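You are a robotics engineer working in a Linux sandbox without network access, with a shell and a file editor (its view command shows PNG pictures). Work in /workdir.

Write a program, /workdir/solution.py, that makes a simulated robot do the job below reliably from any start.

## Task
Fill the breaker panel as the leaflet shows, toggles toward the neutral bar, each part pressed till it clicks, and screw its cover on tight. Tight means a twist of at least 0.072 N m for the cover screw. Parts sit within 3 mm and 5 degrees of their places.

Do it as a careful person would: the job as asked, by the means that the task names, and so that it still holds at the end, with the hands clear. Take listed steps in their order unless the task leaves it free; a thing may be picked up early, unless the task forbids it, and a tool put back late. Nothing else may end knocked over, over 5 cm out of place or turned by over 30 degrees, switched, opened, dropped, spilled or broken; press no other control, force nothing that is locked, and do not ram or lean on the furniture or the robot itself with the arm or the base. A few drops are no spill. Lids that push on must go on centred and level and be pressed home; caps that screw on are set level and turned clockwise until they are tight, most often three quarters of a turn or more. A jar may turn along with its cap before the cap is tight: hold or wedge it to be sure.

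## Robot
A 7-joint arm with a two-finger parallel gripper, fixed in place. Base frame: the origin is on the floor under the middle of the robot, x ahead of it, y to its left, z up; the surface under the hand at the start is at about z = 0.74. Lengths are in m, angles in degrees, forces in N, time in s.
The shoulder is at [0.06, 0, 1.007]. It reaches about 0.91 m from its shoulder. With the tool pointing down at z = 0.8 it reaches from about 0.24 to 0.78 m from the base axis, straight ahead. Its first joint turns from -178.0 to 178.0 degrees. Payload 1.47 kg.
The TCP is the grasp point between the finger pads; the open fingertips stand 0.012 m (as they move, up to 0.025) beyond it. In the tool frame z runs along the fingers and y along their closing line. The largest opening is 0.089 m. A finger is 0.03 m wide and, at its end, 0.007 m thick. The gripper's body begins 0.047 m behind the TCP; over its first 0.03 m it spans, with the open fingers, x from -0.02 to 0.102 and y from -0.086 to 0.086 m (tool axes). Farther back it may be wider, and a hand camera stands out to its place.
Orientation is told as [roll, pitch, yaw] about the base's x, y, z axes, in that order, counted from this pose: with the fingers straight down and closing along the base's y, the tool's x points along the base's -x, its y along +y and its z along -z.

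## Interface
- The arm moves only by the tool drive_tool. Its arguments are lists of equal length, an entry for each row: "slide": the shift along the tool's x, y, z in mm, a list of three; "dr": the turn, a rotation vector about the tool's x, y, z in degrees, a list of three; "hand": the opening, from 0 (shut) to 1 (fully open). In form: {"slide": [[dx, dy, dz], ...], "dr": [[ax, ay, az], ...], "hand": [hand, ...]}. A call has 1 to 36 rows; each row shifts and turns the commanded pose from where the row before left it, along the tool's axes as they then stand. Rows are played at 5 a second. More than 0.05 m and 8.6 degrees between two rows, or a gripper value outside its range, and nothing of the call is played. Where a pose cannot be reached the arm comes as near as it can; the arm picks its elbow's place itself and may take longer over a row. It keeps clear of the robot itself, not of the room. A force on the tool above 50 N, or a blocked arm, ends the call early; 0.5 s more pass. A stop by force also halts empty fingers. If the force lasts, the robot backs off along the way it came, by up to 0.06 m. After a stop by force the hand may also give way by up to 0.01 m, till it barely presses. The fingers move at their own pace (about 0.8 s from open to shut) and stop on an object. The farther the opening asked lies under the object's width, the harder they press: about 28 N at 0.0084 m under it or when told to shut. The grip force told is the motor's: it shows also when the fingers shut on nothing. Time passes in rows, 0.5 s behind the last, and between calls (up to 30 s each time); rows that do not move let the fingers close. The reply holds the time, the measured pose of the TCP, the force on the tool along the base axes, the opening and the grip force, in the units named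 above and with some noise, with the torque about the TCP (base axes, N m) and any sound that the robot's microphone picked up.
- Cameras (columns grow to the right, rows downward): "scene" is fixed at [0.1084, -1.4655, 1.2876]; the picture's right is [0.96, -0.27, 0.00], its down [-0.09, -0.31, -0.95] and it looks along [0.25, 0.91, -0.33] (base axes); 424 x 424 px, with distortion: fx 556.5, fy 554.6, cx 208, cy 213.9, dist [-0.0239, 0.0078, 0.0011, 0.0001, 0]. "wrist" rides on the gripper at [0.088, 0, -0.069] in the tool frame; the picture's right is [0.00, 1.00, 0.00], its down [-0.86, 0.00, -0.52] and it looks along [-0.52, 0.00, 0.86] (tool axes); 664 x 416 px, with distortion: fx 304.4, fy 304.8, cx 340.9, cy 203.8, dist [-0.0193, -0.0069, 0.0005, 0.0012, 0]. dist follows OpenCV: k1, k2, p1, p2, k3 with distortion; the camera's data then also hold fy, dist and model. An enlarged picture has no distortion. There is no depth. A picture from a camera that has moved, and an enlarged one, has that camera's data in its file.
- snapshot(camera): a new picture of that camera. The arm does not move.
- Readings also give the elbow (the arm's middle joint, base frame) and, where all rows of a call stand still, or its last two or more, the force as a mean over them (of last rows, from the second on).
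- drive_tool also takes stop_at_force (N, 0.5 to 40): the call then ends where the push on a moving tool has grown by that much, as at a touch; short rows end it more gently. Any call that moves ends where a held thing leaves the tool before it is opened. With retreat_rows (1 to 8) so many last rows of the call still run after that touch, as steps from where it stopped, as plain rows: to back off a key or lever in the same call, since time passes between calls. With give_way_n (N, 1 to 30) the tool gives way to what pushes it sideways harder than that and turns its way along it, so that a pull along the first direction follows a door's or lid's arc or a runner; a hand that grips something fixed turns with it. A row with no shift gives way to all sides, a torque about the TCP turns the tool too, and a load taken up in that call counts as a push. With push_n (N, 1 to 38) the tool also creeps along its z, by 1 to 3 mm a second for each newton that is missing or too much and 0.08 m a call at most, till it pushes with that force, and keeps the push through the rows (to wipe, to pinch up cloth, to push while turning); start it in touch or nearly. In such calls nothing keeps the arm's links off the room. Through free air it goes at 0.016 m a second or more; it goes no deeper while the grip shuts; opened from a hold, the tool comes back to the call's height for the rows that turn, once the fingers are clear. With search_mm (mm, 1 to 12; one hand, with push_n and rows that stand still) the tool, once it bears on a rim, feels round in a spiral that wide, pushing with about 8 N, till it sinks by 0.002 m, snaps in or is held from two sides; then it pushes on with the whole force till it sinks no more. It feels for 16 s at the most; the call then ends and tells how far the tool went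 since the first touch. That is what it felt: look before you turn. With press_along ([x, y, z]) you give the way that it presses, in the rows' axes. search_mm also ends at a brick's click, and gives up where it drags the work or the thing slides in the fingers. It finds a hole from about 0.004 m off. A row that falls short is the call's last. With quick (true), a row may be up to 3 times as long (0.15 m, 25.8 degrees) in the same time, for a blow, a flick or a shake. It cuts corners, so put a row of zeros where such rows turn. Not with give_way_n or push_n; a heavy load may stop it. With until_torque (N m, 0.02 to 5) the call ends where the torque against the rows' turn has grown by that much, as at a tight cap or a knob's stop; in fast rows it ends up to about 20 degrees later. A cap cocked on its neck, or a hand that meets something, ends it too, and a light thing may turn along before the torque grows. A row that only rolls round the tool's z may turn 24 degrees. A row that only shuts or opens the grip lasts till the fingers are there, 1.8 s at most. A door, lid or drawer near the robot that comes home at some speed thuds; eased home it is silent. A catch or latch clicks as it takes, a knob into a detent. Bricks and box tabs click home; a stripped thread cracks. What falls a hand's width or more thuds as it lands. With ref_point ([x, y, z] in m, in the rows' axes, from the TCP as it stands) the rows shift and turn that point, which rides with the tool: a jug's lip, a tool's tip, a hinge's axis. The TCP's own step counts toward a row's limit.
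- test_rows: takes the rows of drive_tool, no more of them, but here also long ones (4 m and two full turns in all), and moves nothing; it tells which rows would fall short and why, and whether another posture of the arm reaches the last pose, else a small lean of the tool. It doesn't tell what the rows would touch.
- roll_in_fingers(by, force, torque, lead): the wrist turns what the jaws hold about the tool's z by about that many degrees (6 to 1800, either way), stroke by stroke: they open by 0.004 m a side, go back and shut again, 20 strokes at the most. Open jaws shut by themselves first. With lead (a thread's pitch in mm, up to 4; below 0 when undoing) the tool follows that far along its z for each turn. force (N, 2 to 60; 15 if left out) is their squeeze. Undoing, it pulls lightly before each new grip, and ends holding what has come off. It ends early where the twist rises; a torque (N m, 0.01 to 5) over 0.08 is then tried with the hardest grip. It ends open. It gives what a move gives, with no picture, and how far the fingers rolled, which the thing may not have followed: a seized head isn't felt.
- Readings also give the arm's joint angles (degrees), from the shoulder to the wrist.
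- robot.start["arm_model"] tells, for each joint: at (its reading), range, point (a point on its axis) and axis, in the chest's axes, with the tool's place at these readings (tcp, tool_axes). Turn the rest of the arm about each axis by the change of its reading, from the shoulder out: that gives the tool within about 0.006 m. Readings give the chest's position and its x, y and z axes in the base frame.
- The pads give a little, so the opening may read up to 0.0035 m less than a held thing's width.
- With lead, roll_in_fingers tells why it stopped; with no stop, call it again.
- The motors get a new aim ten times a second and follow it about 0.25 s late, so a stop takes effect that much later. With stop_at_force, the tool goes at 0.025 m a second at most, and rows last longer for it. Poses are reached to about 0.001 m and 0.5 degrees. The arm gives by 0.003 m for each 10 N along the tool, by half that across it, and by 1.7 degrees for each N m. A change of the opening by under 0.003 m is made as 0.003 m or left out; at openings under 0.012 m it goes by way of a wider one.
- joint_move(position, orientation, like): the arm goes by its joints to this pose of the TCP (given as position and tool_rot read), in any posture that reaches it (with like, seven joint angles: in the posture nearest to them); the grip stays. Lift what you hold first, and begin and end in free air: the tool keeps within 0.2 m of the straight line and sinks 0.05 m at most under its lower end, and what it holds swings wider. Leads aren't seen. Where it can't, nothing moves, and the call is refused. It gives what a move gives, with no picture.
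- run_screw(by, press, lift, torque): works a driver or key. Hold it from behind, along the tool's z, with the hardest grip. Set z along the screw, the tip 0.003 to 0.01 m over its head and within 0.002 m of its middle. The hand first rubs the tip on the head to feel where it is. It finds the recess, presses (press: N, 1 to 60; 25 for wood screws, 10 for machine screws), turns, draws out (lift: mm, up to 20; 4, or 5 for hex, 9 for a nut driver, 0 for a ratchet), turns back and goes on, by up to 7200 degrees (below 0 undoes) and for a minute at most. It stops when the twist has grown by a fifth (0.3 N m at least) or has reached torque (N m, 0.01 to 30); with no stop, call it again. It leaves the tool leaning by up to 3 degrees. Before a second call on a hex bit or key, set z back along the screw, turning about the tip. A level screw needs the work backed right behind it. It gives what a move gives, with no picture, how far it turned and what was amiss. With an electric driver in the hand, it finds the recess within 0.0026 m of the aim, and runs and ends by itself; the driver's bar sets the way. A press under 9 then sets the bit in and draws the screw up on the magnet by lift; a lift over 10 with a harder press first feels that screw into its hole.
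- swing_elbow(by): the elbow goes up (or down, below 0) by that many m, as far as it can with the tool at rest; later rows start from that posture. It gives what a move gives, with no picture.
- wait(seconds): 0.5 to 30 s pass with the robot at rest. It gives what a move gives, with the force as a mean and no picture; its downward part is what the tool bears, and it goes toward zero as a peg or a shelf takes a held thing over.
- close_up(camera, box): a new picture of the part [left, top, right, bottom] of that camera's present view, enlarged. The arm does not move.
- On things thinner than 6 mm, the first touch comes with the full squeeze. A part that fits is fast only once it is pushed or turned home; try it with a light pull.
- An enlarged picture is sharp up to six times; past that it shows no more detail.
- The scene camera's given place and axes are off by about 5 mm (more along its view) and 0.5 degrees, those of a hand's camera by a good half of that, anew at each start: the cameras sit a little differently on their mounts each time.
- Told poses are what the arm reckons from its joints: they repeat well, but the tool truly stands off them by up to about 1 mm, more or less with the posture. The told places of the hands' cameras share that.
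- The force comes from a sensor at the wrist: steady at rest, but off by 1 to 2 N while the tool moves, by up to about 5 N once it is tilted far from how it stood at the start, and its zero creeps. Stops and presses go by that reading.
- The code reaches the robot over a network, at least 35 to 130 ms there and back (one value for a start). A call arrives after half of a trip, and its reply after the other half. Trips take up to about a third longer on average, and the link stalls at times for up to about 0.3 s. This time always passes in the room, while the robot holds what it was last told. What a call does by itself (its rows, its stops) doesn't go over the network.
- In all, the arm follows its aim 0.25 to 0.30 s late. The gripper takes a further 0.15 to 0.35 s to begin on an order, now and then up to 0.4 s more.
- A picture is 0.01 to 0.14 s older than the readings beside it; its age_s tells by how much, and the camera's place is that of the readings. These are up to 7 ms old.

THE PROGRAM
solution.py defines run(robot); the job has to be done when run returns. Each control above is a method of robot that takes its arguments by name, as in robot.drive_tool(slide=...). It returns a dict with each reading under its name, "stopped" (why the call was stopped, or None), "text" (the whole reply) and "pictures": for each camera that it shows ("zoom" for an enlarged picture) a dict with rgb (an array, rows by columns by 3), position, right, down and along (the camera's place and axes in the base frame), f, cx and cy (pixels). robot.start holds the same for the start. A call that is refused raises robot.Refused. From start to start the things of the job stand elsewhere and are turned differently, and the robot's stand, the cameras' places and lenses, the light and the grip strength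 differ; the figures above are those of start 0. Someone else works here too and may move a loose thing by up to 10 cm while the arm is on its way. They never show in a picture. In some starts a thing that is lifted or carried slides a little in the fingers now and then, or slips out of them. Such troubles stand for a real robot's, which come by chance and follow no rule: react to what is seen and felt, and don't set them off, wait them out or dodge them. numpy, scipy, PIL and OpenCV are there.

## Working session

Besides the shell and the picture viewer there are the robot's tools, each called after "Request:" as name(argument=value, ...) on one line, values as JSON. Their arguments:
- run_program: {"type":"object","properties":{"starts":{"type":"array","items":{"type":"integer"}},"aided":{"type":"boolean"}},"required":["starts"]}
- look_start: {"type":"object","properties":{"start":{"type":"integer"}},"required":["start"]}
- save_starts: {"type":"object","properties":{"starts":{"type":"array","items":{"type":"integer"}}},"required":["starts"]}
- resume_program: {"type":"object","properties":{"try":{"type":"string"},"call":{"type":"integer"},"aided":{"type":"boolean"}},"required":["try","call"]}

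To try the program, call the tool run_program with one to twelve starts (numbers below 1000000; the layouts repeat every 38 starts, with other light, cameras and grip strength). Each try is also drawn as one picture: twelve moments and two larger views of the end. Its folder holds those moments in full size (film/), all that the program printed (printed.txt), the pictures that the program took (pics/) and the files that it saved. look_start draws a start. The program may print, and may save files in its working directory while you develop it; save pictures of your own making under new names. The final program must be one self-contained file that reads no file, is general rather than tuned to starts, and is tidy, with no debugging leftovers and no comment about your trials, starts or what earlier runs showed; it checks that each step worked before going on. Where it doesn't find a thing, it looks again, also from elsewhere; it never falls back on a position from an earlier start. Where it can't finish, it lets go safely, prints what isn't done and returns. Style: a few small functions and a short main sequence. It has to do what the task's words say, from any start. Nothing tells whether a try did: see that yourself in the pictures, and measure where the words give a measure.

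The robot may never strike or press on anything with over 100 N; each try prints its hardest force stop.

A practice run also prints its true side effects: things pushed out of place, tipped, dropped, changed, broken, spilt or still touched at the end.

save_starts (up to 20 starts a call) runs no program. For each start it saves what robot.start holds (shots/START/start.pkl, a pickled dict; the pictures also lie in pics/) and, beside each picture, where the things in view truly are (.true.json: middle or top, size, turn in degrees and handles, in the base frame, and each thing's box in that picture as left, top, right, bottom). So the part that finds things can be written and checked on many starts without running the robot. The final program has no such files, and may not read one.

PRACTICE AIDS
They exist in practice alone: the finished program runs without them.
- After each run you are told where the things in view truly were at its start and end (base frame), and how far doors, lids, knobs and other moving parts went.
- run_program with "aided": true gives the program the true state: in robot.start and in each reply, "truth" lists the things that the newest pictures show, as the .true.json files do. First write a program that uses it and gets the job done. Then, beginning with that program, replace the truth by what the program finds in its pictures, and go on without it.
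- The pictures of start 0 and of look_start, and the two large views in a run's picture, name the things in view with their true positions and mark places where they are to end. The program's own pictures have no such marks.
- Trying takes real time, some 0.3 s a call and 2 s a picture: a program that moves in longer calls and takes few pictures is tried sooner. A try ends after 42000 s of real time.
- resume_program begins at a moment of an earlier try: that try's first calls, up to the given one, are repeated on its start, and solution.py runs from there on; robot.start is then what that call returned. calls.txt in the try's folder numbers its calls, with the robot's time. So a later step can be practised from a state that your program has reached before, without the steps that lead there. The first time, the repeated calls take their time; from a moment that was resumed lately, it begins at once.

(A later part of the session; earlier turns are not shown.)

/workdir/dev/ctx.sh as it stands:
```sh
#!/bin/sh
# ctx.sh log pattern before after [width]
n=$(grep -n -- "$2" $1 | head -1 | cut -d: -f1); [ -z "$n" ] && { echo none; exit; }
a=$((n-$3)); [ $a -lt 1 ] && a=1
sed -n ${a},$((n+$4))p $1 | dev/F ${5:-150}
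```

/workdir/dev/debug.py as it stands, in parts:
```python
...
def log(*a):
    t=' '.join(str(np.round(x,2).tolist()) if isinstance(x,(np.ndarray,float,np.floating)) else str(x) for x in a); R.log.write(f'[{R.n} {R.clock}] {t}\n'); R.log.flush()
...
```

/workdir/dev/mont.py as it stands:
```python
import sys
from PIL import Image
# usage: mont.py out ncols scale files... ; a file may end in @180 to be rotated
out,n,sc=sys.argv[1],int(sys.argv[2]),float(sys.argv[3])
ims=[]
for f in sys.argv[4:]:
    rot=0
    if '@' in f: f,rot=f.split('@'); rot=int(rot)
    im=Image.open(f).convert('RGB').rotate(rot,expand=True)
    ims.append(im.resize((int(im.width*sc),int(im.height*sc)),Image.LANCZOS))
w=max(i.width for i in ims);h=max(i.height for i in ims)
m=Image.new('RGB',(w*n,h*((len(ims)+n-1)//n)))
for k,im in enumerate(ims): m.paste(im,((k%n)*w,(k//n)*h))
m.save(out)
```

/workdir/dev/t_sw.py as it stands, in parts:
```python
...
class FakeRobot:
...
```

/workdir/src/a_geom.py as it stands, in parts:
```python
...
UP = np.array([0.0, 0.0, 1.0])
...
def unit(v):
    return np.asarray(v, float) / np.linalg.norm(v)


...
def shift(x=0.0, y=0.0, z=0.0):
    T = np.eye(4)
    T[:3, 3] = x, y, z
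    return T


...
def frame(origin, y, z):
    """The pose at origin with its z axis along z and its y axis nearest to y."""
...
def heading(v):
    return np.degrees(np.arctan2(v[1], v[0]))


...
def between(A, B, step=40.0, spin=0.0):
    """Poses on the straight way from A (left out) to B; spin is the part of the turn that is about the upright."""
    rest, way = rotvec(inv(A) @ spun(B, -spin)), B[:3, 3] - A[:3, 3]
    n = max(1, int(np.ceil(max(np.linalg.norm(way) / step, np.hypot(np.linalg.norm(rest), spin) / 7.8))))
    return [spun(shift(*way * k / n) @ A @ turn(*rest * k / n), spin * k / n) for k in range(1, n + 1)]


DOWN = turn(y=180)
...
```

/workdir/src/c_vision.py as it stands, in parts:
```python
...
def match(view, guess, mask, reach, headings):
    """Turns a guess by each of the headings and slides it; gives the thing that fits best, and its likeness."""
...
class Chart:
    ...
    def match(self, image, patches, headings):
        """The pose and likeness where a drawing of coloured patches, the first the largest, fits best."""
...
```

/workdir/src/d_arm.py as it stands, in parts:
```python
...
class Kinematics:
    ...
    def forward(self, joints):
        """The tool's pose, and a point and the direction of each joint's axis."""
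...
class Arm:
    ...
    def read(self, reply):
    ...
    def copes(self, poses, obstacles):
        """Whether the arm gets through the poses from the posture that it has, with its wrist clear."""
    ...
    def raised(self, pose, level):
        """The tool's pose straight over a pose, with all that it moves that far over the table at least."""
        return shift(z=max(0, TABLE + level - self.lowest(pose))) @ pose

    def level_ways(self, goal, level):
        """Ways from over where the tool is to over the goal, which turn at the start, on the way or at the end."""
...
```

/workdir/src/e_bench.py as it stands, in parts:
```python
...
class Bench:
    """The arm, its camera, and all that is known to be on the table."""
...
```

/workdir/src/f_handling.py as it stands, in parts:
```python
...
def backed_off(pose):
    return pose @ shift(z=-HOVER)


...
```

View /tmp/a.png

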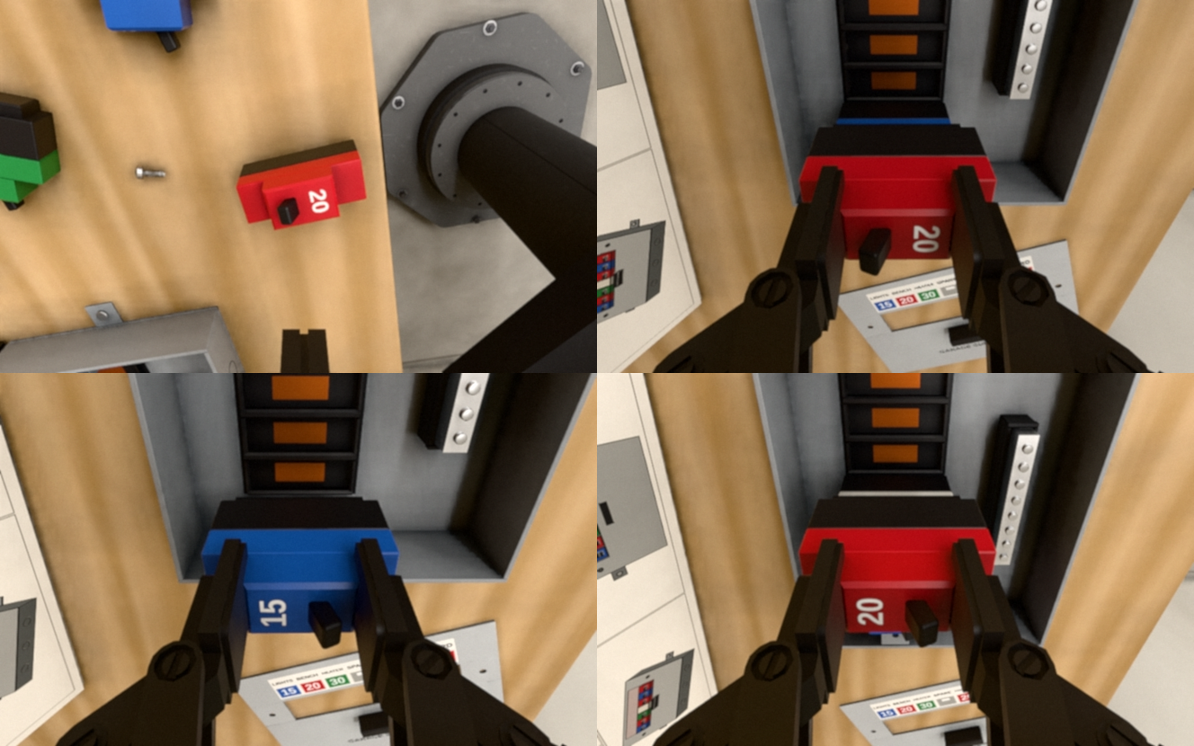

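```bash
cd /workdir; sed -n 1,226p src/b_shapes.py
```

```text
# ---------------------------------------------------------------- shapes

def pieces(lines, length):
    """Cuts lines into pieces; gives their middles, half lengths as vectors and line numbers."""
    way = lines[:, 1] - lines[:, 0]
    count = np.ceil(np.linalg.norm(way, axis=1) / length).astype(int)
    line = np.repeat(np.arange(len(lines)), count)
    part = (np.concatenate([np.arange(n) for n in count]) + 0.5) / count[line]
    return lines[line, 0] + way[line] * part[:, None], way[line] / count[line, None] / 2, line


class Solid:
    """A convex body with its face planes and its edges."""

    def __init__(self, corners, dark=False):
        self.corners, self.dark = np.array(corners, float), dark
        hull = ConvexHull(self.corners)
        self.planes = np.unique(hull.equations.round(5), axis=0)
        self.faces, self.outward = self.corners[hull.simplices], hull.equations[:, :3]
        ends, normals = [], []
        for i, neighbours in enumerate(hull.neighbors):
            for k, j in enumerate(neighbours):
                if j > i and hull.equations[i, :3] @ hull.equations[j, :3] < 0.9999:
                    ends.append(self.corners[np.delete(hull.simplices[i], k)])
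                    normals.append(hull.equations[[i, j], :3])
        self.ends, self.normals = np.array(ends), np.array(normals)
        spacing = 6 if np.ptp(self.corners, axis=0).max() > 31 else 2.5
        self.points = np.vstack([self.corners, pieces(self.ends, spacing)[0]])


class Shape:
    """Solids, and the lines to look for if these are not the solids' own edges."""

    def __init__(self, solids, lines=None):
        self.solids, self.lines = solids, None if lines is None else np.array(lines, float)
        self.corners = np.vstack([s.corners for s in solids])
        self.middle = (self.corners.min(0) + self.corners.max(0)) / 2
        self.radius = np.linalg.norm(self.corners - self.middle, axis=1).max()
        self.planes = np.vstack([s.planes for s in solids])
        self.firsts = np.cumsum([0] + [len(s.planes) for s in solids[:-1]])
        self.ends = np.vstack([s.ends for s in solids])
        self.normals = np.vstack([s.normals for s in solids])
        self.points = np.vstack([s.points for s in solids])

    def distance(self, points):
        """How far each point lies outside, at least."""
        heights = points @ self.planes[:, :3].T + self.planes[:, 3]
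        return np.maximum.reduceat(heights, self.firsts, axis=1).min(1)

    def screen(self, points, eye):
        """At what share of its way to the eye each point gets past this shape; 0 if that is not in the way."""
        height = points @ self.planes[:, :3].T + self.planes[:, 3] + 0.25
        rise = (eye - points) @ self.planes[:, :3].T + 1e-9
        enter = np.maximum.reduceat(np.where(rise < 0, -height / rise, 0), self.firsts, axis=1)
        leave = np.minimum.reduceat(np.where(rise > 0, -height / rise, 1), self.firsts, axis=1)
        return np.where(np.maximum(enter, 0) < np.minimum(leave, 1), leave, 0).max(1)

    def skin(self):
        """Places spread evenly over the surface, from the middle; their normals, and which of them are dark."""
        rng = np.random.default_rng(0)
        faces = np.vstack([s.faces for s in self.solids])
        normals = np.vstack([s.outward for s in self.solids])
        dark = np.concatenate([[s.dark] * len(s.faces) for s in self.solids])
        areas = np.linalg.norm(np.cross(faces[:, 1] - faces[:, 0], faces[:, 2] - faces[:, 0]), axis=1).cumsum()
        face = np.searchsorted(areas, np.linspace(0, areas[-1], 400))
        places = np.einsum("pc,pck->pk", rng.dirichlet([1, 1, 1], len(face)), faces[face])
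        bare = self.distance(places + normals[face]) > 0.2
        return places[bare] - self.middle, normals[face][bare], dark[face][bare].astype(int)

    def outline(self, eye):
        """The lines that show from the eye: creases and contours."""
        if self.lines is not None:
            return self.lines
        facing = np.einsum("efk,ek->ef", self.normals, eye - self.ends[:, 0]) > 0
        crease = (self.normals[:, 0] * self.normals[:, 1]).sum(1) < 0.9
        return self.ends[(facing[:, 0] != facing[:, 1]) | (facing[:, 0] & crease)]


def cuboid(x, y, z, dark=False):
    """Each extent is a pair of limits, or one number for as much to either side."""
    return Solid(list(itertools.product(*[(-e, e) if np.isscalar(e) else e for e in (x, y, z)])), dark)


def ring(radius, z, x=0.0, y=0.0, n=16):
    angles = np.arange(n) * 2 * np.pi / n
    return np.c_[x + radius * np.cos(angles), y + radius * np.sin(angles), np.full(n, z)]


def lathe(*profile, n=16):
    return Solid(np.vstack([ring(radius, z, n=n) for radius, z in profile]))


def loop(corners):
    return list(zip(corners, np.roll(corners, 1, axis=0)))


def rectangle(x, y, z):
    return np.array([[x[0], y[0], z], [x[1], y[0], z], [x[1], y[1], z], [x[0], y[1], z]], float)


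# The panel's frame lies on the table under the middle socket: x away from the neutral bar, y along the row.
LEAFLET_ORDER = ("blue", "red", "green", "white", "red", "blue", "red")
SLOTS = 25.4 * np.arange(3, -4, -1)
FLOOR, SOCKET, RIM, LID, POST, TROUGH = 4.7, 6.5, 52.0, 55.0, 109.0, -78.0
CONTACTS = [rectangle((-15, 15), (y - 6, y + 6), SOCKET) for y in SLOTS]
PANEL = Shape(
    [cuboid((-120, -117), 125, (0, RIM)), cuboid((67, 70), 125, (0, RIM)),
     cuboid((-120, 70), (122, 125), (0, RIM)), cuboid((-120, 70), (-125, -122), (0, RIM)),
     cuboid(11, (98, 122), (0, RIM)), cuboid(11, (-122, -98), (0, RIM)),
     cuboid((-120, 70), 125, (0, FLOOR)), cuboid(32, 88.5, (0, SOCKET - 0.1)),
     cuboid((30.2, 32), 88.5, (0, 12.8)), cuboid((-32, -30.2), 88.5, (0, 12.8)),
     *[cuboid(32, np.clip((y - 2, y + 2), -88.5, 88.5), (0, 12.8)) for y in 25.4 * np.arange(-3.5, 4)],
     cuboid((TROUGH - 9.5, TROUGH + 9.5), 53, (0, 25.4)),
     cuboid((-36, -14), (125, 146), (0, 12)), cuboid((-36, -14), (-146, -125), (0, 12))],
    [line for corners in CONTACTS + [rectangle((-11, 11), (y - 11, y + 11), RIM) for y in (POST, -POST)]
     for line in loop(corners)])

# The cover's frame is the panel's when it is on, lifted to the rim.
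LABELS = [rectangle((27.5, 44), (y - 10.7, y + 10.7), 3.1) for y in SLOTS]
HANDLE = -37.0
COVER = Shape(
    [cuboid((-120, -20), 125, (0, 3)), cuboid((20, 70), 125, (0, 3)),
     cuboid(20, (89.7, 125), (0, 3)), cuboid(20, (-125, -89.7), (0, 3)),
     cuboid((HANDLE - 6, HANDLE + 6), 24, (3, 21), dark=True)],
    [line for corners in LABELS + [rectangle((-119.7, 70), (-124.8, 124.8), 3),
                                   rectangle((-20, 20), (-89.7, 89.7), 3)]
     for line in loop(corners)])

# A breaker stands on its frame's origin as in the panel, its toggle toward -x.
BLANK = Shape([cuboid(29.5, 9.3, (0, 6.3), dark=True), cuboid(35.6, 11.9, (6.3, 30), dark=True),
               cuboid(35.6, 11.9, (30, 44.9)),
               Solid(np.vstack([rectangle((-x, x), (-y, y), z)
                                for x, y, z in ((19, 12.25, 44.9), (19, 12.25, 59.5), (17.5, 10.75, 61))]))])
BREAKER = Shape(BLANK.solids + [Solid([[x + lean, y, z] for x in (-8.3, -2.3) for y in (-5.6, 5.6)
                                       for lean, z in ((0, 61), (-4.1, 70.8))], dark=True)])
ROW = Shape([Solid(at(shift(0, y, SOCKET), solid.corners)) for colour, y in zip(LEAFLET_ORDER, SLOTS)
             for solid in (BLANK if colour == "white" else BREAKER).solids[1:]])
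BAR = Shape([cuboid(6, 50, 8)] + [Solid(np.vstack([ring(2.7, z, y=y, n=8) for z in (8, 11)]))
                                  for y in 12.0 * np.arange(-3.5, 4)])
# A screw's frame lies in the middle of its head, the shank along -z.
SCREW = Shape([lathe((4.5, -2), (4.5, 0.8), (3.5, 2)), lathe((1.6, -16), (2.4, -15.2), (2.4, -2))])
LEAFLET = Shape([Solid([[x, y, z] for y in (-210, 210) for x, z in ((0, 0), (153, 265), (158, 265), (193, 0))])],
                loop(np.array([[0, -210, 1], [0, 210, 1], [153, 210, 265], [153, -210, 265]])))

Kind = collections.namedtuple("Kind", "shape colour rests")
UPRIGHT, ON_SIDE, LYING, ON_HEAD = [np.eye(4)], [turn(x=90), turn(x=-90)], turn(y=80), turn(y=180)
KINDS = {"leaflet": Kind(LEAFLET, "white", UPRIGHT), "cover": Kind(COVER, "white", UPRIGHT),
         **{colour: Kind(BREAKER, colour, UPRIGHT + ON_SIDE) for colour in ("red", "blue", "green")},
         "white": Kind(BLANK, "white", UPRIGHT + ON_SIDE),
         "bar": Kind(BAR, "white", [turn(y=roll) for roll in (0, 90, -90, 180)]),
         "screw": Kind(SCREW, "white", [LYING])}
WRIST = Shape([lathe((30, -55), (55, -25), (55, 25), (30, 55), n=6)])


@functools.lru_cache(maxsize=None)
def hand_shape(opening):
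    """The gripper with its camera and the last link, in the tool frame."""
    half, tip = opening / 2, tip_reach(opening)
    solids = [Solid([[x * s, y, z] for s in (1, -1) for y in (53, -53) for x, z in ((24, -43), (38, -150))]),
              cuboid((-58, -30), 20, (-122, -78)), lathe((45, -150), (45, -295), n=8),
              Solid([[x, y, z] for y in (14, -14) for x, z in ((74, -78), (95, -58), (108, -85), (35, -128))])]
    for s in (1, -1):
        knuckle = (half, tip - 53), (half + 32, tip - 53)
        links = (*knuckle, (half + 13, tip - 39)), (*knuckle, (56 + 0.74 * half, -33 - 0.66 * half), (50, -92))
        solids += [cuboid(15, sorted((s * half, s * (half + 7))), (tip - 10, tip)),
                   cuboid(15, sorted((s * half, s * (half + 13))), (tip - 50, tip - 10)),
                   *[Solid([[x, s * y, z] for x in (8, -8) for y, z in link]) for link in links]]
    return Shape(solids)


class Thing:
    """A shape at a pose; it is stray if it does not lie flat on the table."""

    def __init__(self, kind, shape, pose, stray=False):
        self.kind, self.shape, self.pose, self.stray = kind, shape, pose, stray

    @property
    def middle(self):
        return at(self.pose, self.shape.middle)

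    @property
    def lowest(self):
        return at(self.pose, self.shape.corners)[:, 2].min()

    def moved(self, by):
        return Thing(self.kind, self.shape, by @ self.pose)

    def nudged(self, six, axes=np.eye(4)):
        """The thing shifted along the axes and turned about them at its middle."""
        pivot = shift(*self.middle - axes[:3, 3]) @ axes
        return self.moved(pivot @ motion(six) @ inv(pivot))

    def turned(self, angle):
        return self.nudged((0, 0, 0, 0, 0, angle))


def resting(kind, rest, place):
    """A thing that lies turned by rest, its middle over the place."""
    shape = KINDS[kind].shape
    lowest = np.r_[at(rest, shape.middle)[:2], at(rest, shape.corners)[:, 2].min()]
    return Thing(kind, shape, shift(*place - lowest) @ rest)


def hand_at(pose, opening):
    return Thing("hand", hand_shape(round(opening)), pose)


def hidden(points, eye, things):
    """Which of the points have one of the things between them and the eye."""
    screens = [thing.shape.screen(at(inv(thing.pose), points), at(inv(thing.pose), eye)) for thing in things]
    return sum(screens, np.zeros(len(points))) > 0


def clearance(mover, obstacles, enough=30.0, table=True):
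    """The least gap between a thing and the table or the obstacles, if it is less than enough."""
    points = at(mover.pose, mover.shape.points)
    least = min(enough, points[:, 2].min() - TABLE) if table else enough
    for other in obstacles:
        near = np.linalg.norm(points - other.middle, axis=1) < other.shape.radius + enough
        if near.any():
            least = min(least, other.shape.distance(at(inv(other.pose), points[near])).min(),
                        mover.shape.distance(at(inv(mover.pose) @ other.pose, other.shape.corners)).min())
    return least
```

```bash
cd /workdir; grep -n -E "STEP|TROUBLE|locate|next_move|survey|swept" runs/051_start22/log.txt | sed -n 1,16p | cut -c1-250;  grep -n -E "STEP|TROUBLE|locate|next_move|survey|swept" runs/051_start23/log.txt | sed -n 1,16p | cut -c1-200; dev/ctx.sh runs/051_start26/log.txt "red part has slipped" 30 3 170
```

```text
1:[0 0] STEP begin
19:[31 46.2] survey [('cover', 527, 486), ('blue', 456, -72), ('red', 624, -121), ('green', 440, 82), ('white', 731, -384), ('red', 437, -185), ('blue', 533, -188), ('red', 491, -382), ('bar', 709, 416), ('clutter', 616, -266), ('clutter', 775, -163)
20:[31 46.2] STEP clear_box
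29:[44 86.0] STEP fit_bar
35:[46 89.7] locate bar [709.1, 415.0, 746.0] up [1.0, 0.0, 0.0] 
36:[46 89.7] swept cpu 171.01
37:[46 89.7] next_move TROUBLE the bar part could not be gripped where it lay
45:[59 137.1] survey [('cover', 527, 486), ('blue', 456, -72), ('red', 624, -121), ('green', 440, 82), ('white', 731, -384), ('red', 438, -185), ('blue', 533, -188), ('red', 491, -382), ('bar', 709, 415), ('clutter', 617, -267), ('clutter', 775, -158
55:[67 167.8] locate bar [708.8, 415.1, 746.0] up [-1.0, 0.0, 0.0] 
65:[76 201.0] swept cpu 6.72
66:[76 201.0] next_move TROUBLE the bar part could not be gripped where it lay
74:[89 218.0] survey [('cover', 527, 486), ('blue', 533, -188), ('red', 624, -121), ('green', 440, 83), ('white', 731, -384), ('red', 437, -185), ('blue', 456, -72), ('red', 491, -382), ('bar', 711, 420), ('clutter', 616, -267), ('clutter', 775, -163
85:[98 246.5] locate bar [710.7, 419.6, 746.0] up [1.0, 0.0, 0.0] 
86:[98 246.5] swept cpu 136.75
87:[98 246.5] next_move TROUBLE the bar part could not be gripped where it lay
95:[111 290.4] survey [('cover', 527, 485), ('blue', 456, -72), ('red', 624, -121), ('green', 440, 82), ('white', 731, -384), ('red', 437, -185), ('blue', 533, -188), ('red', 491, -382), ('bar', 711, 420), ('clutter', 618, -266), ('clutter', 775, -16
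1:[0 0] STEP begin
19:[31 45.6] survey [('cover', 128, 577), ('blue', 415, 180), ('red', 566, 212), ('green', 567, 34), ('white', 317, 263), ('red', 524, 152), ('blue', 570, 434), ('red', 761, 70), ('bar', 272, 739), ('
20:[31 45.6] STEP clear_box
29:[44 82.1] STEP fit_bar
40:[52 96.3] locate bar [273.1, 740.4, 744.7] up [-1.0, 0.0, -0.1] stray
41:[52 96.3] swept cpu 73.98
42:[52 96.3] next_move TROUBLE the bar part could not be gripped where it lay
50:[65 141.9] survey [('cover', 129, 577), ('blue', 415, 181), ('red', 566, 212), ('green', 566, 34), ('white', 317, 264), ('red', 524, 152), ('blue', 570, 434), ('red', 761, 70), ('bar', 274, 741), (
61:[73 174.2] locate bar [273.4, 740.3, 746.0] up [-1.0, 0.0, 0.0] 
62:[73 174.2] next_move bar [273.0, 740.0, 746.0] w 16 play 12.0 flaw 8.0 slant 30.0 -> 60.0 [190.0, 360.0, 790.0] cpu 0.47
80:[89 211.1] next_move bar [190.0, 360.0, 790.0] w 12 play 12.0 flaw 8.0 slant 60.0 -> 30.0 [190.0, 360.0, 750.0] cpu 0.15
94:[102 238.1] next_move bar [190.0, 360.0, 750.0] w 12 play 12.0 flaw 0.0 slant 0.0 cpu 0.01
117:[121 268.0] STEP fit_breaker blue 76.2
119:[123 269.9] locate blue [414.8, 180.5, 752.2] up [0.0, -1.0, 0.0] 
120:[123 269.9] next_move blue [415.0, 181.0, 752.0] w 72 play 12.0 flaw 3.5 slant 30.0 -> 60.0 [690.0, -40.0, 775.0] cpu 3.7
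133:[135 300.5] next_move blue [690.0, -40.0, 775.0] w 38 play 12.0 flaw 0.0 slant 0.0 cpu 0.01
[138 284.5] next_move red [309.0, -126.0, 752.0] w 72 play 12.0 flaw 0.0 slant 0.0 -> 0.0 [430.0, -540.0, 752.0] cpu 3.53
  139 290.2 drive2  [310.0, -65.8, 908.6] [-0.2, 18.0, 89.9] F[-0.4, -0.1, -0.11] w84.3 
  140 291.9 joint0  [317.8, -123.8, 838.3] [0.1, -0.1, 18.2] F[-0.4, 0.4, -0.1] w84.3 
[141 291.9] fit take red q 0.89 [0.9, -0.0, 0.0, -0.0, 0.0, -0.2]
  142 296.9 drive16 {'saf': 5} [320.0, -124.2, 777.5] [-0.1, -0.2, 18.3] F[-0.3, 0.2, -0.1] w84.3 ['stopped in row 15
[142 296.9] take TROUBLE something is in the way to the red part
  143 298.2 drive2  [318.9, -123.8, 777.8] [0.0, -0.2, 18.3] F[-0.25, 0.26, -0.1] w88.8 
  144 300.4 drive8  [319.2, -123.6, 852.8] [-0.1, -0.2, 18.3] F[-0.5, 0.4, -0.2] w88.8 
  145 302.5 drive2  [319.2, -123.7, 852.8] [0.0, -0.2, 18.3] F[-0.23, 0.32, -0.19] w0.0 
  146 305.9 joint0  [356.0, 370.6, 1076.7] [0.2, 18.2, 180.0] F[-0.2, 0.8, -0.2] w0.0 
  148 309.0 joint0  [645.0, 370.9, 1076.7] [-0.1, 18.1, 179.9] F[-0.1, 0.9, -0.3] w0.0 
  150 311.8 joint0  [644.8, -8.5, 1076.7] [-0.2, 18.1, 180.0] F[-0.1, 0.8, -0.2] w0.0 
  152 313.6 joint0  [423.9, -10.2, 1082.3] [-0.2, 6.4, -179.9] F[0.2, 0.5, 0.4] w0.0 
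  154 315.9 joint0  [353.3, -389.0, 1076.8] [-0.1, 18.3, 179.8] F[-0.2, 0.7, -0.1] w0.0 
  156 319.1 joint0  [642.8, -389.9, 1077.2] [0.2, 18.1, 179.9] F[-0.2, 0.9, -0.2] w0.0 
[157 319.1] survey [('cover', 466, 361), ('red', 527, -248), ('green', 319, -344), ('white', 427, -333), ('red', 664, -136), ('blue', 433, -412), ('red', 360, -133), ('cl
  158 331.7 joint0  [329.5, -146.3, 916.9] [-4.7, 7.2, 178.9] F[-0.2, 0.5, -0.1] w0.0 
  160 334.4 joint0  [360.3, -130.5, 920.4] [0.1, -4.0, -114.2] F[-0.1, 0.2, -0.3] w0.0 
  162 337.2 joint0  [279.6, -190.9, 888.1] [0.3, 33.1, -144.2] F[-0.2, 1.3, -0.2] w0.0 
  164 341.8 joint0  [360.5, -135.6, 920.2] [-0.1, -4.0, 95.7] F[-0.3, 0.2, 0.0] w0.0 
[165 341.8] fit inspect red q 0.91 [0.4, 0.3, 0.0, 0.0, -0.0, 0.2]
[165 341.8] locate red [359.7, -133.8, 752.2] up [0.0, -1.0, 0.0] 
[165 341.8] next_move red [360.0, -134.0, 752.0] w 72 play 12.0 flaw 12.5 slant 15.0 -> 75.0 [430.0, -540.0, 775.0] cpu 0.61
  166 344.8 drive2  [360.5, -135.6, 920.1] [-0.1, -4.0, 95.8] F[-0.24, 0.29, 0.06] w83.7 
  167 346.9 joint0  [338.7, -140.8, 842.1] [-0.1, -15.1, 17.0] F[-0.3, 1.1, 0.3] w83.7 
[168 346.9] fit take red q 0.87 [0.7, 0.0, 0.0, 0.0, 0.0, -0.2]
  169 352.3 drive16 {'saf': 5} [357.8, -134.2, 770.1] [-0.1, -15.1, 16.7] F[-0.1, 0.7, -0.2] w83.7 
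  170 354.6 drive2  [357.7, -134.3, 770.2] [-0.1, -15.1, 16.7] F[-0.16, 0.94, -0.01] w72.0 
  172 365.1 drive36  [414.7, -531.0, 1078.2] [0.2, -11.0, 23.0] F[-0.3, 0.9, -1.3] w72.0 
  173 369.5 drive21  [415.3, -531.6, 1078.3] [-0.3, 43.5, 103.3] F[-0.6, -0.4, -0.2] w12.3 ['heard: thud, thud, thud, thud', 'stopped in row 13: the held thing left the t
[173 369.5] put TROUBLE the red part has slipped out
  174 370.5 drive2  [415.2, -531.6, 1078.4] [-0.4, 43.5, 103.2] F[-0.78, -0.21, -0.25] w0.0 
  175 374.0 joint0  [355.0, 271.3, 1076.8] [0.2, 18.0, -179.9] F[0.1, 0.5, 0.1] w0.0 
  177 376.6 joint0  [585.0, 270.1, 1077.1] [0.0, 18.2, 179.9] F[-0.3, 1.1, -0.1] w0.0 
```

```bash
cd /workdir; cat dev/t_sw.py | cut -c1-260 | head -30; python3 dev/mont.py /tmp/a.png 2 0.9 runs/051_start22/v0046.png runs/051_start22/film/00_0s.png
```

```text
exec(open('/workdir/dev/lib.py').read())
class FakeRobot:
    def __init__(s,n): s.start=pickle.load(open(f'/workdir/shots/{n}/start.pkl','rb'))
def bench_at(run,n,shot):
    b=Bench(FakeRobot(shot)); d=[d for d in pickle.load(open(f'runs/{run}/views.pkl','rb')) if d['n']>=n][0]
    T=thaw(d['things']); b.fixed,b.loose=T[:3],T[3:]; b.panel=T[1]; b.table=thaw(d['table'])[0]; return b
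if __name__=='__main__':
  b=bench_at('046_start42',59,4)
  for x,y,h in ((36,-107.4,170),(41.6,-116,195),(50,-113,225),(61,-116,0),(61,-116,-90),(-114,-116,200),(-114,0,90),(17,-116,200),(16,-95,200),(-92,10,90)):
    s=resting('screw',turn(z=h)@LYING,[0,0,FLOOR]); s=s.moved(b.panel.pose@shift(x-s.pose[0,3],y-s.pose[1,3])); s.stray=True; t=time.process_time()
    b.loose.append(s); print((x,y,h),'clear',round(clearance(s.moved(shift(z=2)),[b.panel]),1),end=' ')
    g=next(itertools.chain(*[ways_over(b,s,[shift(*-s.pose[:3,3])@s.pose],m) for m in (2.4,1.4)]),None); print('scoop',g and round(g[0].flaw),round(time.process_time()-t),end=' '); t=time.process_time()
    for m, grip, way, strokes in sorted(sweeps(b, s), key=lambda option: b.rng.uniform(0, 5) - option[0]):
        if all(has_access(b, shift(*way * share), grip, b.obstacles(s), 1.0) for share in (0, 1, 0.7, 0.4, 0.2)):
            print('sweep',round(m),way.round(),'strokes',strokes,'w',grip.width,'at',at(inv(b.panel.pose),grip.pose[:3,3]).round(),'yaw',round(heading(grip.pose[:3,1])),end=' '); break
    print(round(time.process_time()-t),flush=True); b.loose.remove(s)
```

View /tmp/a.png

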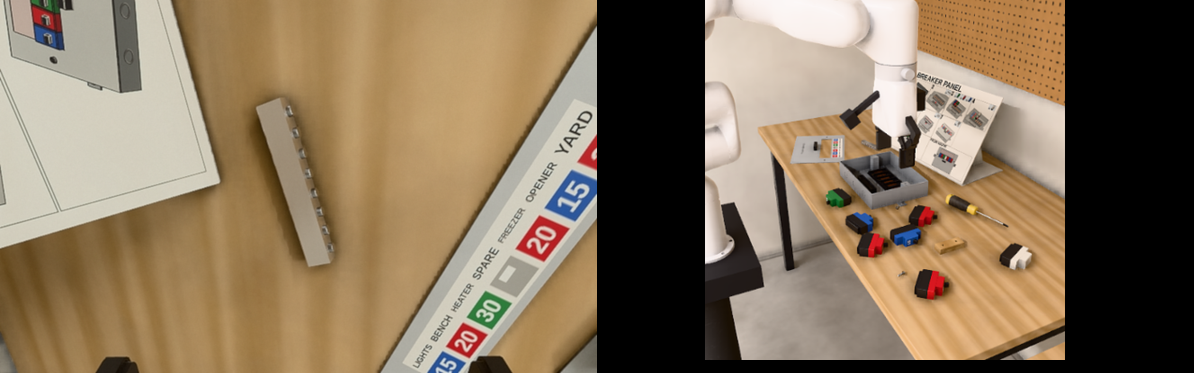

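```bash
cd /workdir; sed -n 40,66p dev/debug.py | cut -c1-250; python3 - <<'E'
import re,glob,collections
C=collections.Counter()
for f in sorted(glob.glob('/workdir/runs/049_*/log.txt')+glob.glob('/workdir/runs/051_*/log.txt')):
    L=open(f).read().split('\n'); hold=False
    for i,l in enumerate(L):
        if 'next_move' in l and 'TROUBLE' not in l: kind=l.split()[3]; stage='->' in l; hold=1; zs=[];jm=0
        elif hold==1 and re.search(r'drive2 ',l) and i and 'stop_at_force' in L[i-1]: hold=2
        elif hold==2:
            m=re.match(r'\s+\d+ [\d.]+ (\w+) (?:\{.*\})? \[([^]]*)\]',l)
            if m and 'stop_at_force' not in l: zs.append(float(m.group(2).split(',')[2])); jm+=m.group(1).startswith('joint')
            if 'check_load' in l or 'TROUBLE' in l or 'stop_at_force' in l:
                hold=0
                if zs:
                    z=max(zs); k=('stage' if stage else 'fit', kind if kind in('bar','screw','cover') else 'brk', 'joint' if jm else 'hi' if z>1000 else 'mid' if z>925 else 'low'); C[k]+=1
for k in sorted(C): print(k,C[k])
E
```

```text
    return q
  return fit
fit=fitlog(fit); refit=fitlog(refit)
_glide=Arm.glide
def glide(s,*a):
    t=time.process_time(); r=_glide(s,*a); log('glide',r,'cpu',time.process_time()-t); return r
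Arm.glide=glide
def traced(name):
    f=globals()[name]
    def g(*a,**k):
        t=time.process_time()
        try: r=f(*a,**k)
        except Trouble as e: log(name,'TROUBLE',e); raise
        if name=='next_move': log(name,a[1].kind,a[1].middle.round(),'w',r[0].width,'play',r[0].play,'flaw',r[0].flaw,'slant',slant(a[1].pose@r[0].pose),*(('->',slant(r[1].pose@r[0].pose),r[1].middle.round()) if r[1] else ()),'cpu',time.process_time(
        elif name=='locate': log(name,r.kind,r.middle.round(1),'up',r.pose[2,:3].round(1),'stray'*r.stray)
        elif name=='fallen': log(name,a[2],*((r.middle.round(),r.pose[2,:3].round(1),edge_quality(a[0],r,a[3])) if r else [None]),'cpu',time.process_time()-t)
        elif name=='screws_on': log(name,[at(inv(a[2].pose),x.middle).round().tolist() for x in r])
        elif name=='screw_near': log(name,*((at(inv(a[2].pose),r.pose[:3,3]),r.pose[2,2],edge_quality(a[0],r,a[3])) if r else [None]))
        elif name=='head_height': log(name,r)
        elif name=='sweep': log('swept cpu',time.process_time()-t)
        elif name=='press': log(name,r,'aim-off',(inv(a[1])@a[0].pose)[:3,3])
        elif name=='survey': log(name,[(x.kind,*x.middle[:2].round().astype(int).tolist()) for x in a[0].loose],'cpu',time.process_time()-t)
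        elif name=='calibrate': log(name,r,six(a[0].pose))
        return r
    globals()[name]=g
for name in ('next_move','locate','survey','calibrate','take','put','press_home','recover','fit_cover','set_screw','tighten','fallen','screws_on','screw_near','press','clear_box','sweep','head_height'): traced(name)
def checkpoint(b,tag):
('fit', 'bar', 'low') 19
('fit', 'brk', 'joint') 1
('fit', 'brk', 'low') 149
('fit', 'cover', 'low') 18
('fit', 'screw', 'hi') 7
('fit', 'screw', 'low') 30
('stage', 'bar', 'joint') 5
('stage', 'bar', 'low') 34
('stage', 'brk', 'hi') 1
('stage', 'brk', 'joint') 16
('stage', 'brk', 'low') 162
('stage', 'screw', 'low') 19
```

```bash
cd /workdir; python3 - <<'E'
import re,glob,collections
for f in sorted(glob.glob('/workdir/runs/049_*/log.txt')+glob.glob('/workdir/runs/051_*/log.txt')):
    L=open(f).read().split('\n'); hold=False
    for i,l in enumerate(L):
        if 'next_move' in l and 'TROUBLE' not in l: nm=l; kind=l.split()[3]; stage='->' in l; hold=1; zs=[];jm=0; tr=[]
        elif hold==1 and re.search(r'drive2 ',l) and i and 'stop_at_force' in L[i-1]: hold=2; J=re.search(r' J\[[^]]*\]',l).group(0); n=l.split()[0]
        elif hold==2:
            m=re.match(r'\s+\d+ [\d.]+ (\w+) (?:\{.*\})? \[([^]]*)\] (\[[^]]*\])',l)
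            if 'test_rows' in l: tr.append(l.split(None,1)[1][12:].strip()[-26:])
            if m and 'stop_at_force' not in l: zs.append(float(m.group(2).split(',')[2])); jm+=m.group(1).startswith('joint'); J2=re.search(r' J\[[^]]*\]',l).group(0)
            if 'check_load' in l or 'TROUBLE' in l or 'stop_at_force' in l:
                hold=0
                if zs and (jm or max(zs)>925):
                    print(f[14:25],n,kind,re.sub(r'\.0|play.*slant|cpu.*','',nm.split(None,4)[4]),jm,round(max(zs)),J.replace(' ',''),J2.replace(' ',''),len(tr),tr[:1])
E
```

```text
049_start77 232 red [672, 121, 752] w 72  15 -> 75 [630, -40, 775]  2 856 J[4,51,5,74,10,64,52] J[-17,22,-4,133,121,62,-156] 0 []
049_start77 376 white [758, -77, 752] w 72  15 -> 75 [590, 40, 770]  1 853 J[-13,68,4,43,11,72,74] J[7,15,-18,145,134,62,-161] 0 []
049_start77 410 red [731, -130, 752] w 72  15 -> 75 [590, 40, 775]  2 903 J[-4,61,-5,56,-11,67,-71] J[7,15,-18,145,134,62,-161] 0 []
049_start83 316 blue [670, 0, 752] w 72  15 -> 75 [670, 0, 775]  4 1266 J[1,54,-1,66,1,75,0] J[-14,25,1,127,127,56,-157] 0 []
049_start83 488 screw [490, 181, 744] w 9  0  0 1082 J[21,17,3,133,-1,30,-154] J[77,35,19,79,-79,115,120] 0 []
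049_start85 226 red [430, -300, 752] w 38  15 -> 75 [430, -300, 775]  1 883 J[-25,20,-6,127,-23,35,-70] J[-124,-72,111,164,16,-46,73] 0 []
049_start85 433 red [445, 461, 752] w 72  15 -> 75 [430, 420, 775]  5 980 J[51,51,1,72,-6,71,-16] J[74,26,-3,126,-99,67,151] 0 []
049_start85 485 blue [430, -300, 752] w 72  30 -> 60 [430, -300, 775]  4 974 J[-36,39,-2,96,-3,75,-6] J[-29,28,-21,159,-22,-68,8] 0 []
049_start85 562 blue [507, -319, 752] w 72  30 -> 60 [430, -300, 775]  4 974 J[-30,52,-3,74,-8,83,-18] J[-29,28,-20,159,-22,-68,8] 0 []
049_start85 628 red [670, -20, 752] w 72  15 -> 75 [430, 420, 775]  5 1265 J[3,52,-2,72,-7,69,-31] J[74,26,-3,126,-99,67,152] 0 []
049_start86 584 screw [346, -383, 743] w 9  0  0 1083 J[-56,20,0,128,0,31,108] J[82,-81,-82,100,1,88,-83] 0 []
049_start87 383 red [657, 5, 752] w 72  15 -> 75 [550, -220, 775]  2 981 J[1,50,1,73,-3,72,-7] J[-14,15,-24,145,136,63,-160] 0 []
049_start89 357 red [550, 160, 775] w 38  0  4 996 J[-13,64,65,77,122,-74,-6] J[37,18,1,104,0,58,83] 0 []
051_start20 100 bar [590, 100, 790] w 12  45 -> 45 [590, 100, 750]  3 887 J[18,16,-8,130,-146,12,-24] J[52,18,-34,150,13,-27,9] 0 []
051_start20 448 screw [577, -413, 744] w 9  0  0 1084 J[-40,48,3,81,-3,51,-164] J[-85,-99,72,118,17,73,66] 0 []
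051_start21 63 bar [470, 540, 746] w 16  15 -> 75 [150, 420, 790]  2 976 J[42,62,7,55,9,67,-109] J[99,1,13,151,-91,73,-28] 6 [': the arm would meet the r']
051_start21 434 screw [354, 245, 744] w 9  0  0 1083 J[44,6,-2,150,0,24,-131] J[85,43,14,65,-78,118,116] 0 []
051_start21 581 screw [467, 304, 744] w 9  0  0 1083 J[34,26,0,119,0,35,77] J[155,-50,-113,86,34,87,-104] 0 []
051_start23 78 bar [273, 740, 746] w 16  30 -> 60 [190, 360, 790]  1 880 J[60,69,14,49,18,52,-78] J[92,-17,5,164,-91,52,-38] 3 [': the arm would meet the r']
051_start24 65 bar [590, 480, 790] w 12  60 -> 30 [590, 480, 750]  2 900 J[13,50,22,90,72,40,54] J[50,37,-8,98,-8,16,22] 0 []
051_start24 522 screw [371, -359, 744] w 9  0  0 1082 J[-51,18,2,132,-1,30,-167] J[-98,-97,67,80,19,99,70] 0 []
051_start26 170 red [360, -134, 752] w 72  15 -> 75 [430, -540, 775]  0 1078 J[-11,-4,-10,164,48,12,95] J[-78,6,25,108,-38,30,50] 0 []
051_start26 402 blue [430, -300, 752] w 72  30 -> 60 [430, -300, 775]  4 974 J[-37,39,-1,96,-4,75,-6] J[-29,28,-21,159,-21,-69,8] 0 []
051_start27 509 screw [570, 100, 744] w 9  0  0 1084 J[10,25,2,121,-2,34,-148] J[67,41,20,68,-77,126,120] 0 []
051_start92 104 blue [366, 172, 752] w 72  15 -> 75 [310, 240, 775]  1 1153 J[24,10,7,140,-7,45,-8] J[89,17,-5,141,-61,84,159] 0 []
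051_start95 51 bar [626, 285, 746] w 16  15 -> 75 [610, 440, 790]  3 902 J[35,62,-5,52,-6,76,139] J[73,56,-23,71,-62,71,-60] 0 []
051_start95 111 blue [350, -500, 752] w 72  15 -> 75 [350, -500, 775]  4 1265 J[-59,47,-1,79,1,69,0] J[-68,21,-7,134,127,60,-158] 0 []
051_start95 150 red [290, 29, 752] w 72  15 -> 75 [330, 220, 775]  1 953 J[2,-11,-1,166,15,38,25] J[85,15,-4,144,-65,82,160] 0 []
051_start95 186 green [614, -118, 752] w 72  15 -> 75 [530, -480, 775]  1 1153 J[-4,28,-7,120,15,17,162] J[-68,39,7,104,101,58,-144] 0 []
051_start95 297 white [324, -252, 752] w 72  45 -> 45 [310, -240, 770]  1 883 J[-29,33,-6,111,-12,79,166] J[-58,-18,-3,166,81,38,49] 0 []
```

```bash
cd /workdir; sed -n 1,99p src/a_geom.py | grep -v '^$'
```

```text
"""Fills a breaker panel as its leaflet shows and screws the cover on.
Lengths are in millimetres, angles in degrees; a pose is a 4x4 matrix in the base frame.
"""
import collections
import contextlib
import functools
import itertools
import cv2
import numpy as np
from scipy import ndimage
from scipy.optimize import least_squares
from scipy.spatial import ConvexHull
from scipy.spatial.transform import Rotation
TABLE = 740.0
UP = np.array([0.0, 0.0, 1.0])
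class Trouble(Exception):
    """A step did not work."""
# ---------------------------------------------------------------- geometry
def unit(v):
    return np.asarray(v, float) / np.linalg.norm(v)
def cross(a, b):
    return a[..., [1, 2, 0]] * b[..., [2, 0, 1]] - a[..., [2, 0, 1]] * b[..., [1, 2, 0]]
def shift(x=0.0, y=0.0, z=0.0):
    T = np.eye(4)
    T[:3, 3] = x, y, z
    return T
def turn(x=0.0, y=0.0, z=0.0):
    """The pose turned by a rotation vector."""
    T = np.eye(4)
    T[:3, :3] = cv2.Rodrigues(np.radians([float(x), float(y), float(z)]))[0]
    return T
def motion(six):
    return shift(*six[:3]) @ turn(*six[3:])
def frame(origin, y, z):
    """The pose at origin with its z axis along z and its y axis nearest to y."""
    T = shift(*origin)
    T[:3, 2] = unit(z)
    T[:3, 0] = unit(np.cross(y, z))
    T[:3, 1] = np.cross(T[:3, 2], T[:3, 0])
    return T
def inv(T):
    return np.linalg.inv(T)
def at(T, points):
    return np.asarray(points, float) @ T[:3, :3].T + T[:3, 3]
def rotvec(T):
    return np.degrees(Rotation.from_matrix(T[:3, :3]).as_rotvec())
def heading(v):
    return np.degrees(np.arctan2(v[1], v[0]))
def gap(A, B):
    """Distance and angle between two poses."""
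    return np.linalg.norm(A[:3, 3] - B[:3, 3]), np.linalg.norm(rotvec(inv(A) @ B))
def spun(pose, angle):
    """The pose turned about the upright through its origin."""
    return shift(*pose[:3, 3]) @ turn(z=angle) @ shift(*-pose[:3, 3]) @ pose
def between(A, B, step=40.0, spin=0.0):
    """Poses on the straight way from A (left out) to B; spin is the part of the turn that is about the upright."""
    rest, way = rotvec(inv(A) @ spun(B, -spin)), B[:3, 3] - A[:3, 3]
    n = max(1, int(np.ceil(max(np.linalg.norm(way) / step, np.hypot(np.linalg.norm(rest), spin) / 7.8))))
    return [spun(shift(*way * k / n) @ A @ turn(*rest * k / n), spin * k / n) for k in range(1, n + 1)]
DOWN = turn(y=180)
def tip_reach(width):
    """How far the fingertips stand beyond the TCP at an opening."""
    return np.sqrt(55.0 ** 2 - (width / 2 - 9.0) ** 2) - 30.0
```

```bash
cd /workdir; cat > dev/t_ways.py <<'E'
exec(open('/workdir/dev/t_sw.py').read().split("if __name__")[0])
import re
cases=[]
for f in sorted(glob.glob('/workdir/runs/049_*/log.txt')+glob.glob('/workdir/runs/051_*/log.txt')):
    L=open(f).read().split('\n'); hold=False
    for i,l in enumerate(L):
        if 'next_move' in l and 'TROUBLE' not in l: nm=l; kind=l.split()[3]; stage='->' in l; hold=1; zs=[];jm=0
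        elif hold==1 and re.search(r'drive2 ',l) and i and 'stop_at_force' in L[i-1]: hold=2; J=eval(re.search(r' J(\[[^]]*\])',l).group(1)); n=l.split()[0]
        elif hold==2:
            m=re.match(r'\s+\d+ [\d.]+ (\w+) (?:\{.*\})? (\[[^]]*\]) (\[[^]]*\])',l)
            if m and 'stop_at_force' not in l: zs.append(eval(m.group(2))[2]); jm+=m.group(1).startswith('joint'); last=m
            if 'check_load' in l or 'TROUBLE' in l or 'stop_at_force' in l:
                hold=0
                if zs and (jm or max(zs)>925) and 'TROUBLE' not in l:
                    P=shift(*eval(last.group(2))); P[:3,:3]=Rotation.from_euler('xyz',eval(last.group(3)),degrees=True).as_matrix()@DOWN[:3,:3]
                    P[2,3]=815 if kind=='screw' else 795
                    cases.append((f[14:25],n,kind,np.radians(J),P))
b=Bench(FakeRobot(0)); arm=b.arm
def up(p): return frame(p[:3,3],p[:3,1]*[1,1,0],-UP)
for run,n,kind,J,P in cases:
    arm.joints=J; arm.aim=arm.pose=arm.kinematics.forward(J)[0]; arm.width=60
    old=[int(arm.copes(w+[P,backed_off(P)],[])) for w in arm.level_ways(P,60)]
    short = (heading(P[:3, 1]) - heading(arm.aim[:3, 1]) + 180) % 360 - 180
    first,last=arm.raised(arm.aim,60),arm.raised(P,60); way=last[:3,3]-first[:3,3]; new=[]
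    for spin in (short, short - np.copysign(360, short)):
        for before, after in ((0, 1), (0, 0), (1, 0)):
            begin, end = shift(*before * way) @ first, shift(*-after * way) @ last
            w=[first]+between(first,begin,30)+between(begin,up(begin),30)+between(up(begin),up(end),30,spin)+between(up(end),end,30)+between(end,last,30)
            new.append(int(arm.copes(w+[P,backed_off(P)],[])))
    out=unit((P[:3,3]-[60,0,0])*[1,1,0])
    print(run,n,kind,old,new,'az',round((heading(P[:3,2])-heading(out)+180)%360-180),'camup',round(P[2,0],1))
E
python3 dev/t_ways.py
```

```text
049_start77 232 red [0, 0, 0, 0, 0, 0] [0, 1, 1, 0, 0, 0] az 35 camup 1.0
049_start77 376 white [0, 0, 0, 0, 0, 0] [1, 1, 1, 0, 0, 0] az 27 camup 1.0
049_start77 410 red [0, 0, 0, 0, 0, 0] [0, 0, 0, 0, 0, 0] az 27 camup 1.0
049_start83 316 blue [1, 1, 1, 0, 0, 0] [1, 1, 1, 0, 0, 0] az 31 camup 1.0
049_start83 488 screw [0, 0, 0, 0, 0, 0] [0, 0, 0, 1, 1, 1] az -89 camup 1.0
049_start85 226 red [0, 0, 0, 0, 0, 0] [0, 0, 0, 0, 0, 0] az -22 camup 1.0
049_start85 433 red [1, 1, 1, 0, 0, 0] [1, 1, 1, 0, 0, 0] az -50 camup 1.0
049_start85 485 blue [0, 0, 0, 0, 0, 0] [0, 0, 0, 0, 0, 0] az 9 camup 0.9
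049_start85 562 blue [0, 0, 0, 0, 0, 0] [0, 0, 0, 0, 0, 0] az 9 camup 0.9
049_start85 628 red [0, 1, 1, 0, 0, 0] [0, 1, 1, 0, 0, 0] az -50 camup 1.0
049_start86 584 screw [0, 0, 0, 0, 0, 0] [0, 0, 0, 0, 1, 1] az 104 camup 1.0
049_start87 383 red [0, 1, 0, 0, 0, 0] [0, 0, 0, 0, 0, 0] az 25 camup 1.0
049_start89 357 red [1, 1, 1, 0, 0, 0] [1, 1, 1, 0, 0, 0] az -172 camup -0.0
051_start20 100 bar [1, 1, 1, 1, 1, 1] [1, 1, 1, 0, 0, 0] az -11 camup 0.7
051_start20 448 screw [0, 0, 0, 0, 0, 0] [0, 0, 0, 1, 1, 1] az -89 camup 1.0
051_start21 63 bar [0, 1, 1, 0, 0, 0] [0, 1, 1, 0, 0, 0] az -50 camup -1.0
051_start21 434 screw [0, 0, 0, 0, 0, 0] [0, 0, 0, 1, 1, 1] az -94 camup 1.0
051_start21 581 screw [0, 0, 0, 0, 0, 0] [1, 1, 1, 0, 0, 0] az 92 camup 1.0
051_start23 78 bar [0, 1, 0, 0, 0, 1] [0, 0, 0, 0, 0, 0] az -43 camup -0.9
051_start24 65 bar [0, 0, 0, 0, 0, 0] [1, 1, 1, 0, 0, 0] az -12 camup 0.5
051_start24 522 screw [0, 0, 0, 0, 0, 0] [0, 0, 0, 0, 1, 1] az -107 camup 1.0
051_start26 402 blue [0, 0, 0, 0, 0, 0] [0, 0, 0, 0, 0, 0] az 9 camup 0.9
051_start27 509 screw [0, 0, 0, 0, 0, 0] [0, 0, 0, 1, 1, 1] az -100 camup 1.0
051_start92 104 blue [0, 0, 0, 0, 0, 0] [0, 0, 0, 0, 0, 0] az -77 camup 1.0
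051_start95 51 bar [0, 0, 0, 0, 0, 0] [0, 0, 0, 1, 1, 0] az -71 camup -1.0
051_start95 111 blue [1, 1, 1, 0, 0, 0] [1, 1, 1, 0, 0, 0] az 31 camup 1.0
051_start95 150 red [0, 0, 0, 0, 0, 0] [0, 0, 1, 0, 0, 0] az -72 camup 1.0
051_start95 186 green [0, 0, 0, 0, 0, 0] [0, 0, 0, 0, 1, 1] az 47 camup 1.0
051_start95 297 white [0, 0, 0, 0, 0, 0] [0, 0, 0, 0, 0, 0] az 45 camup -0.7
```

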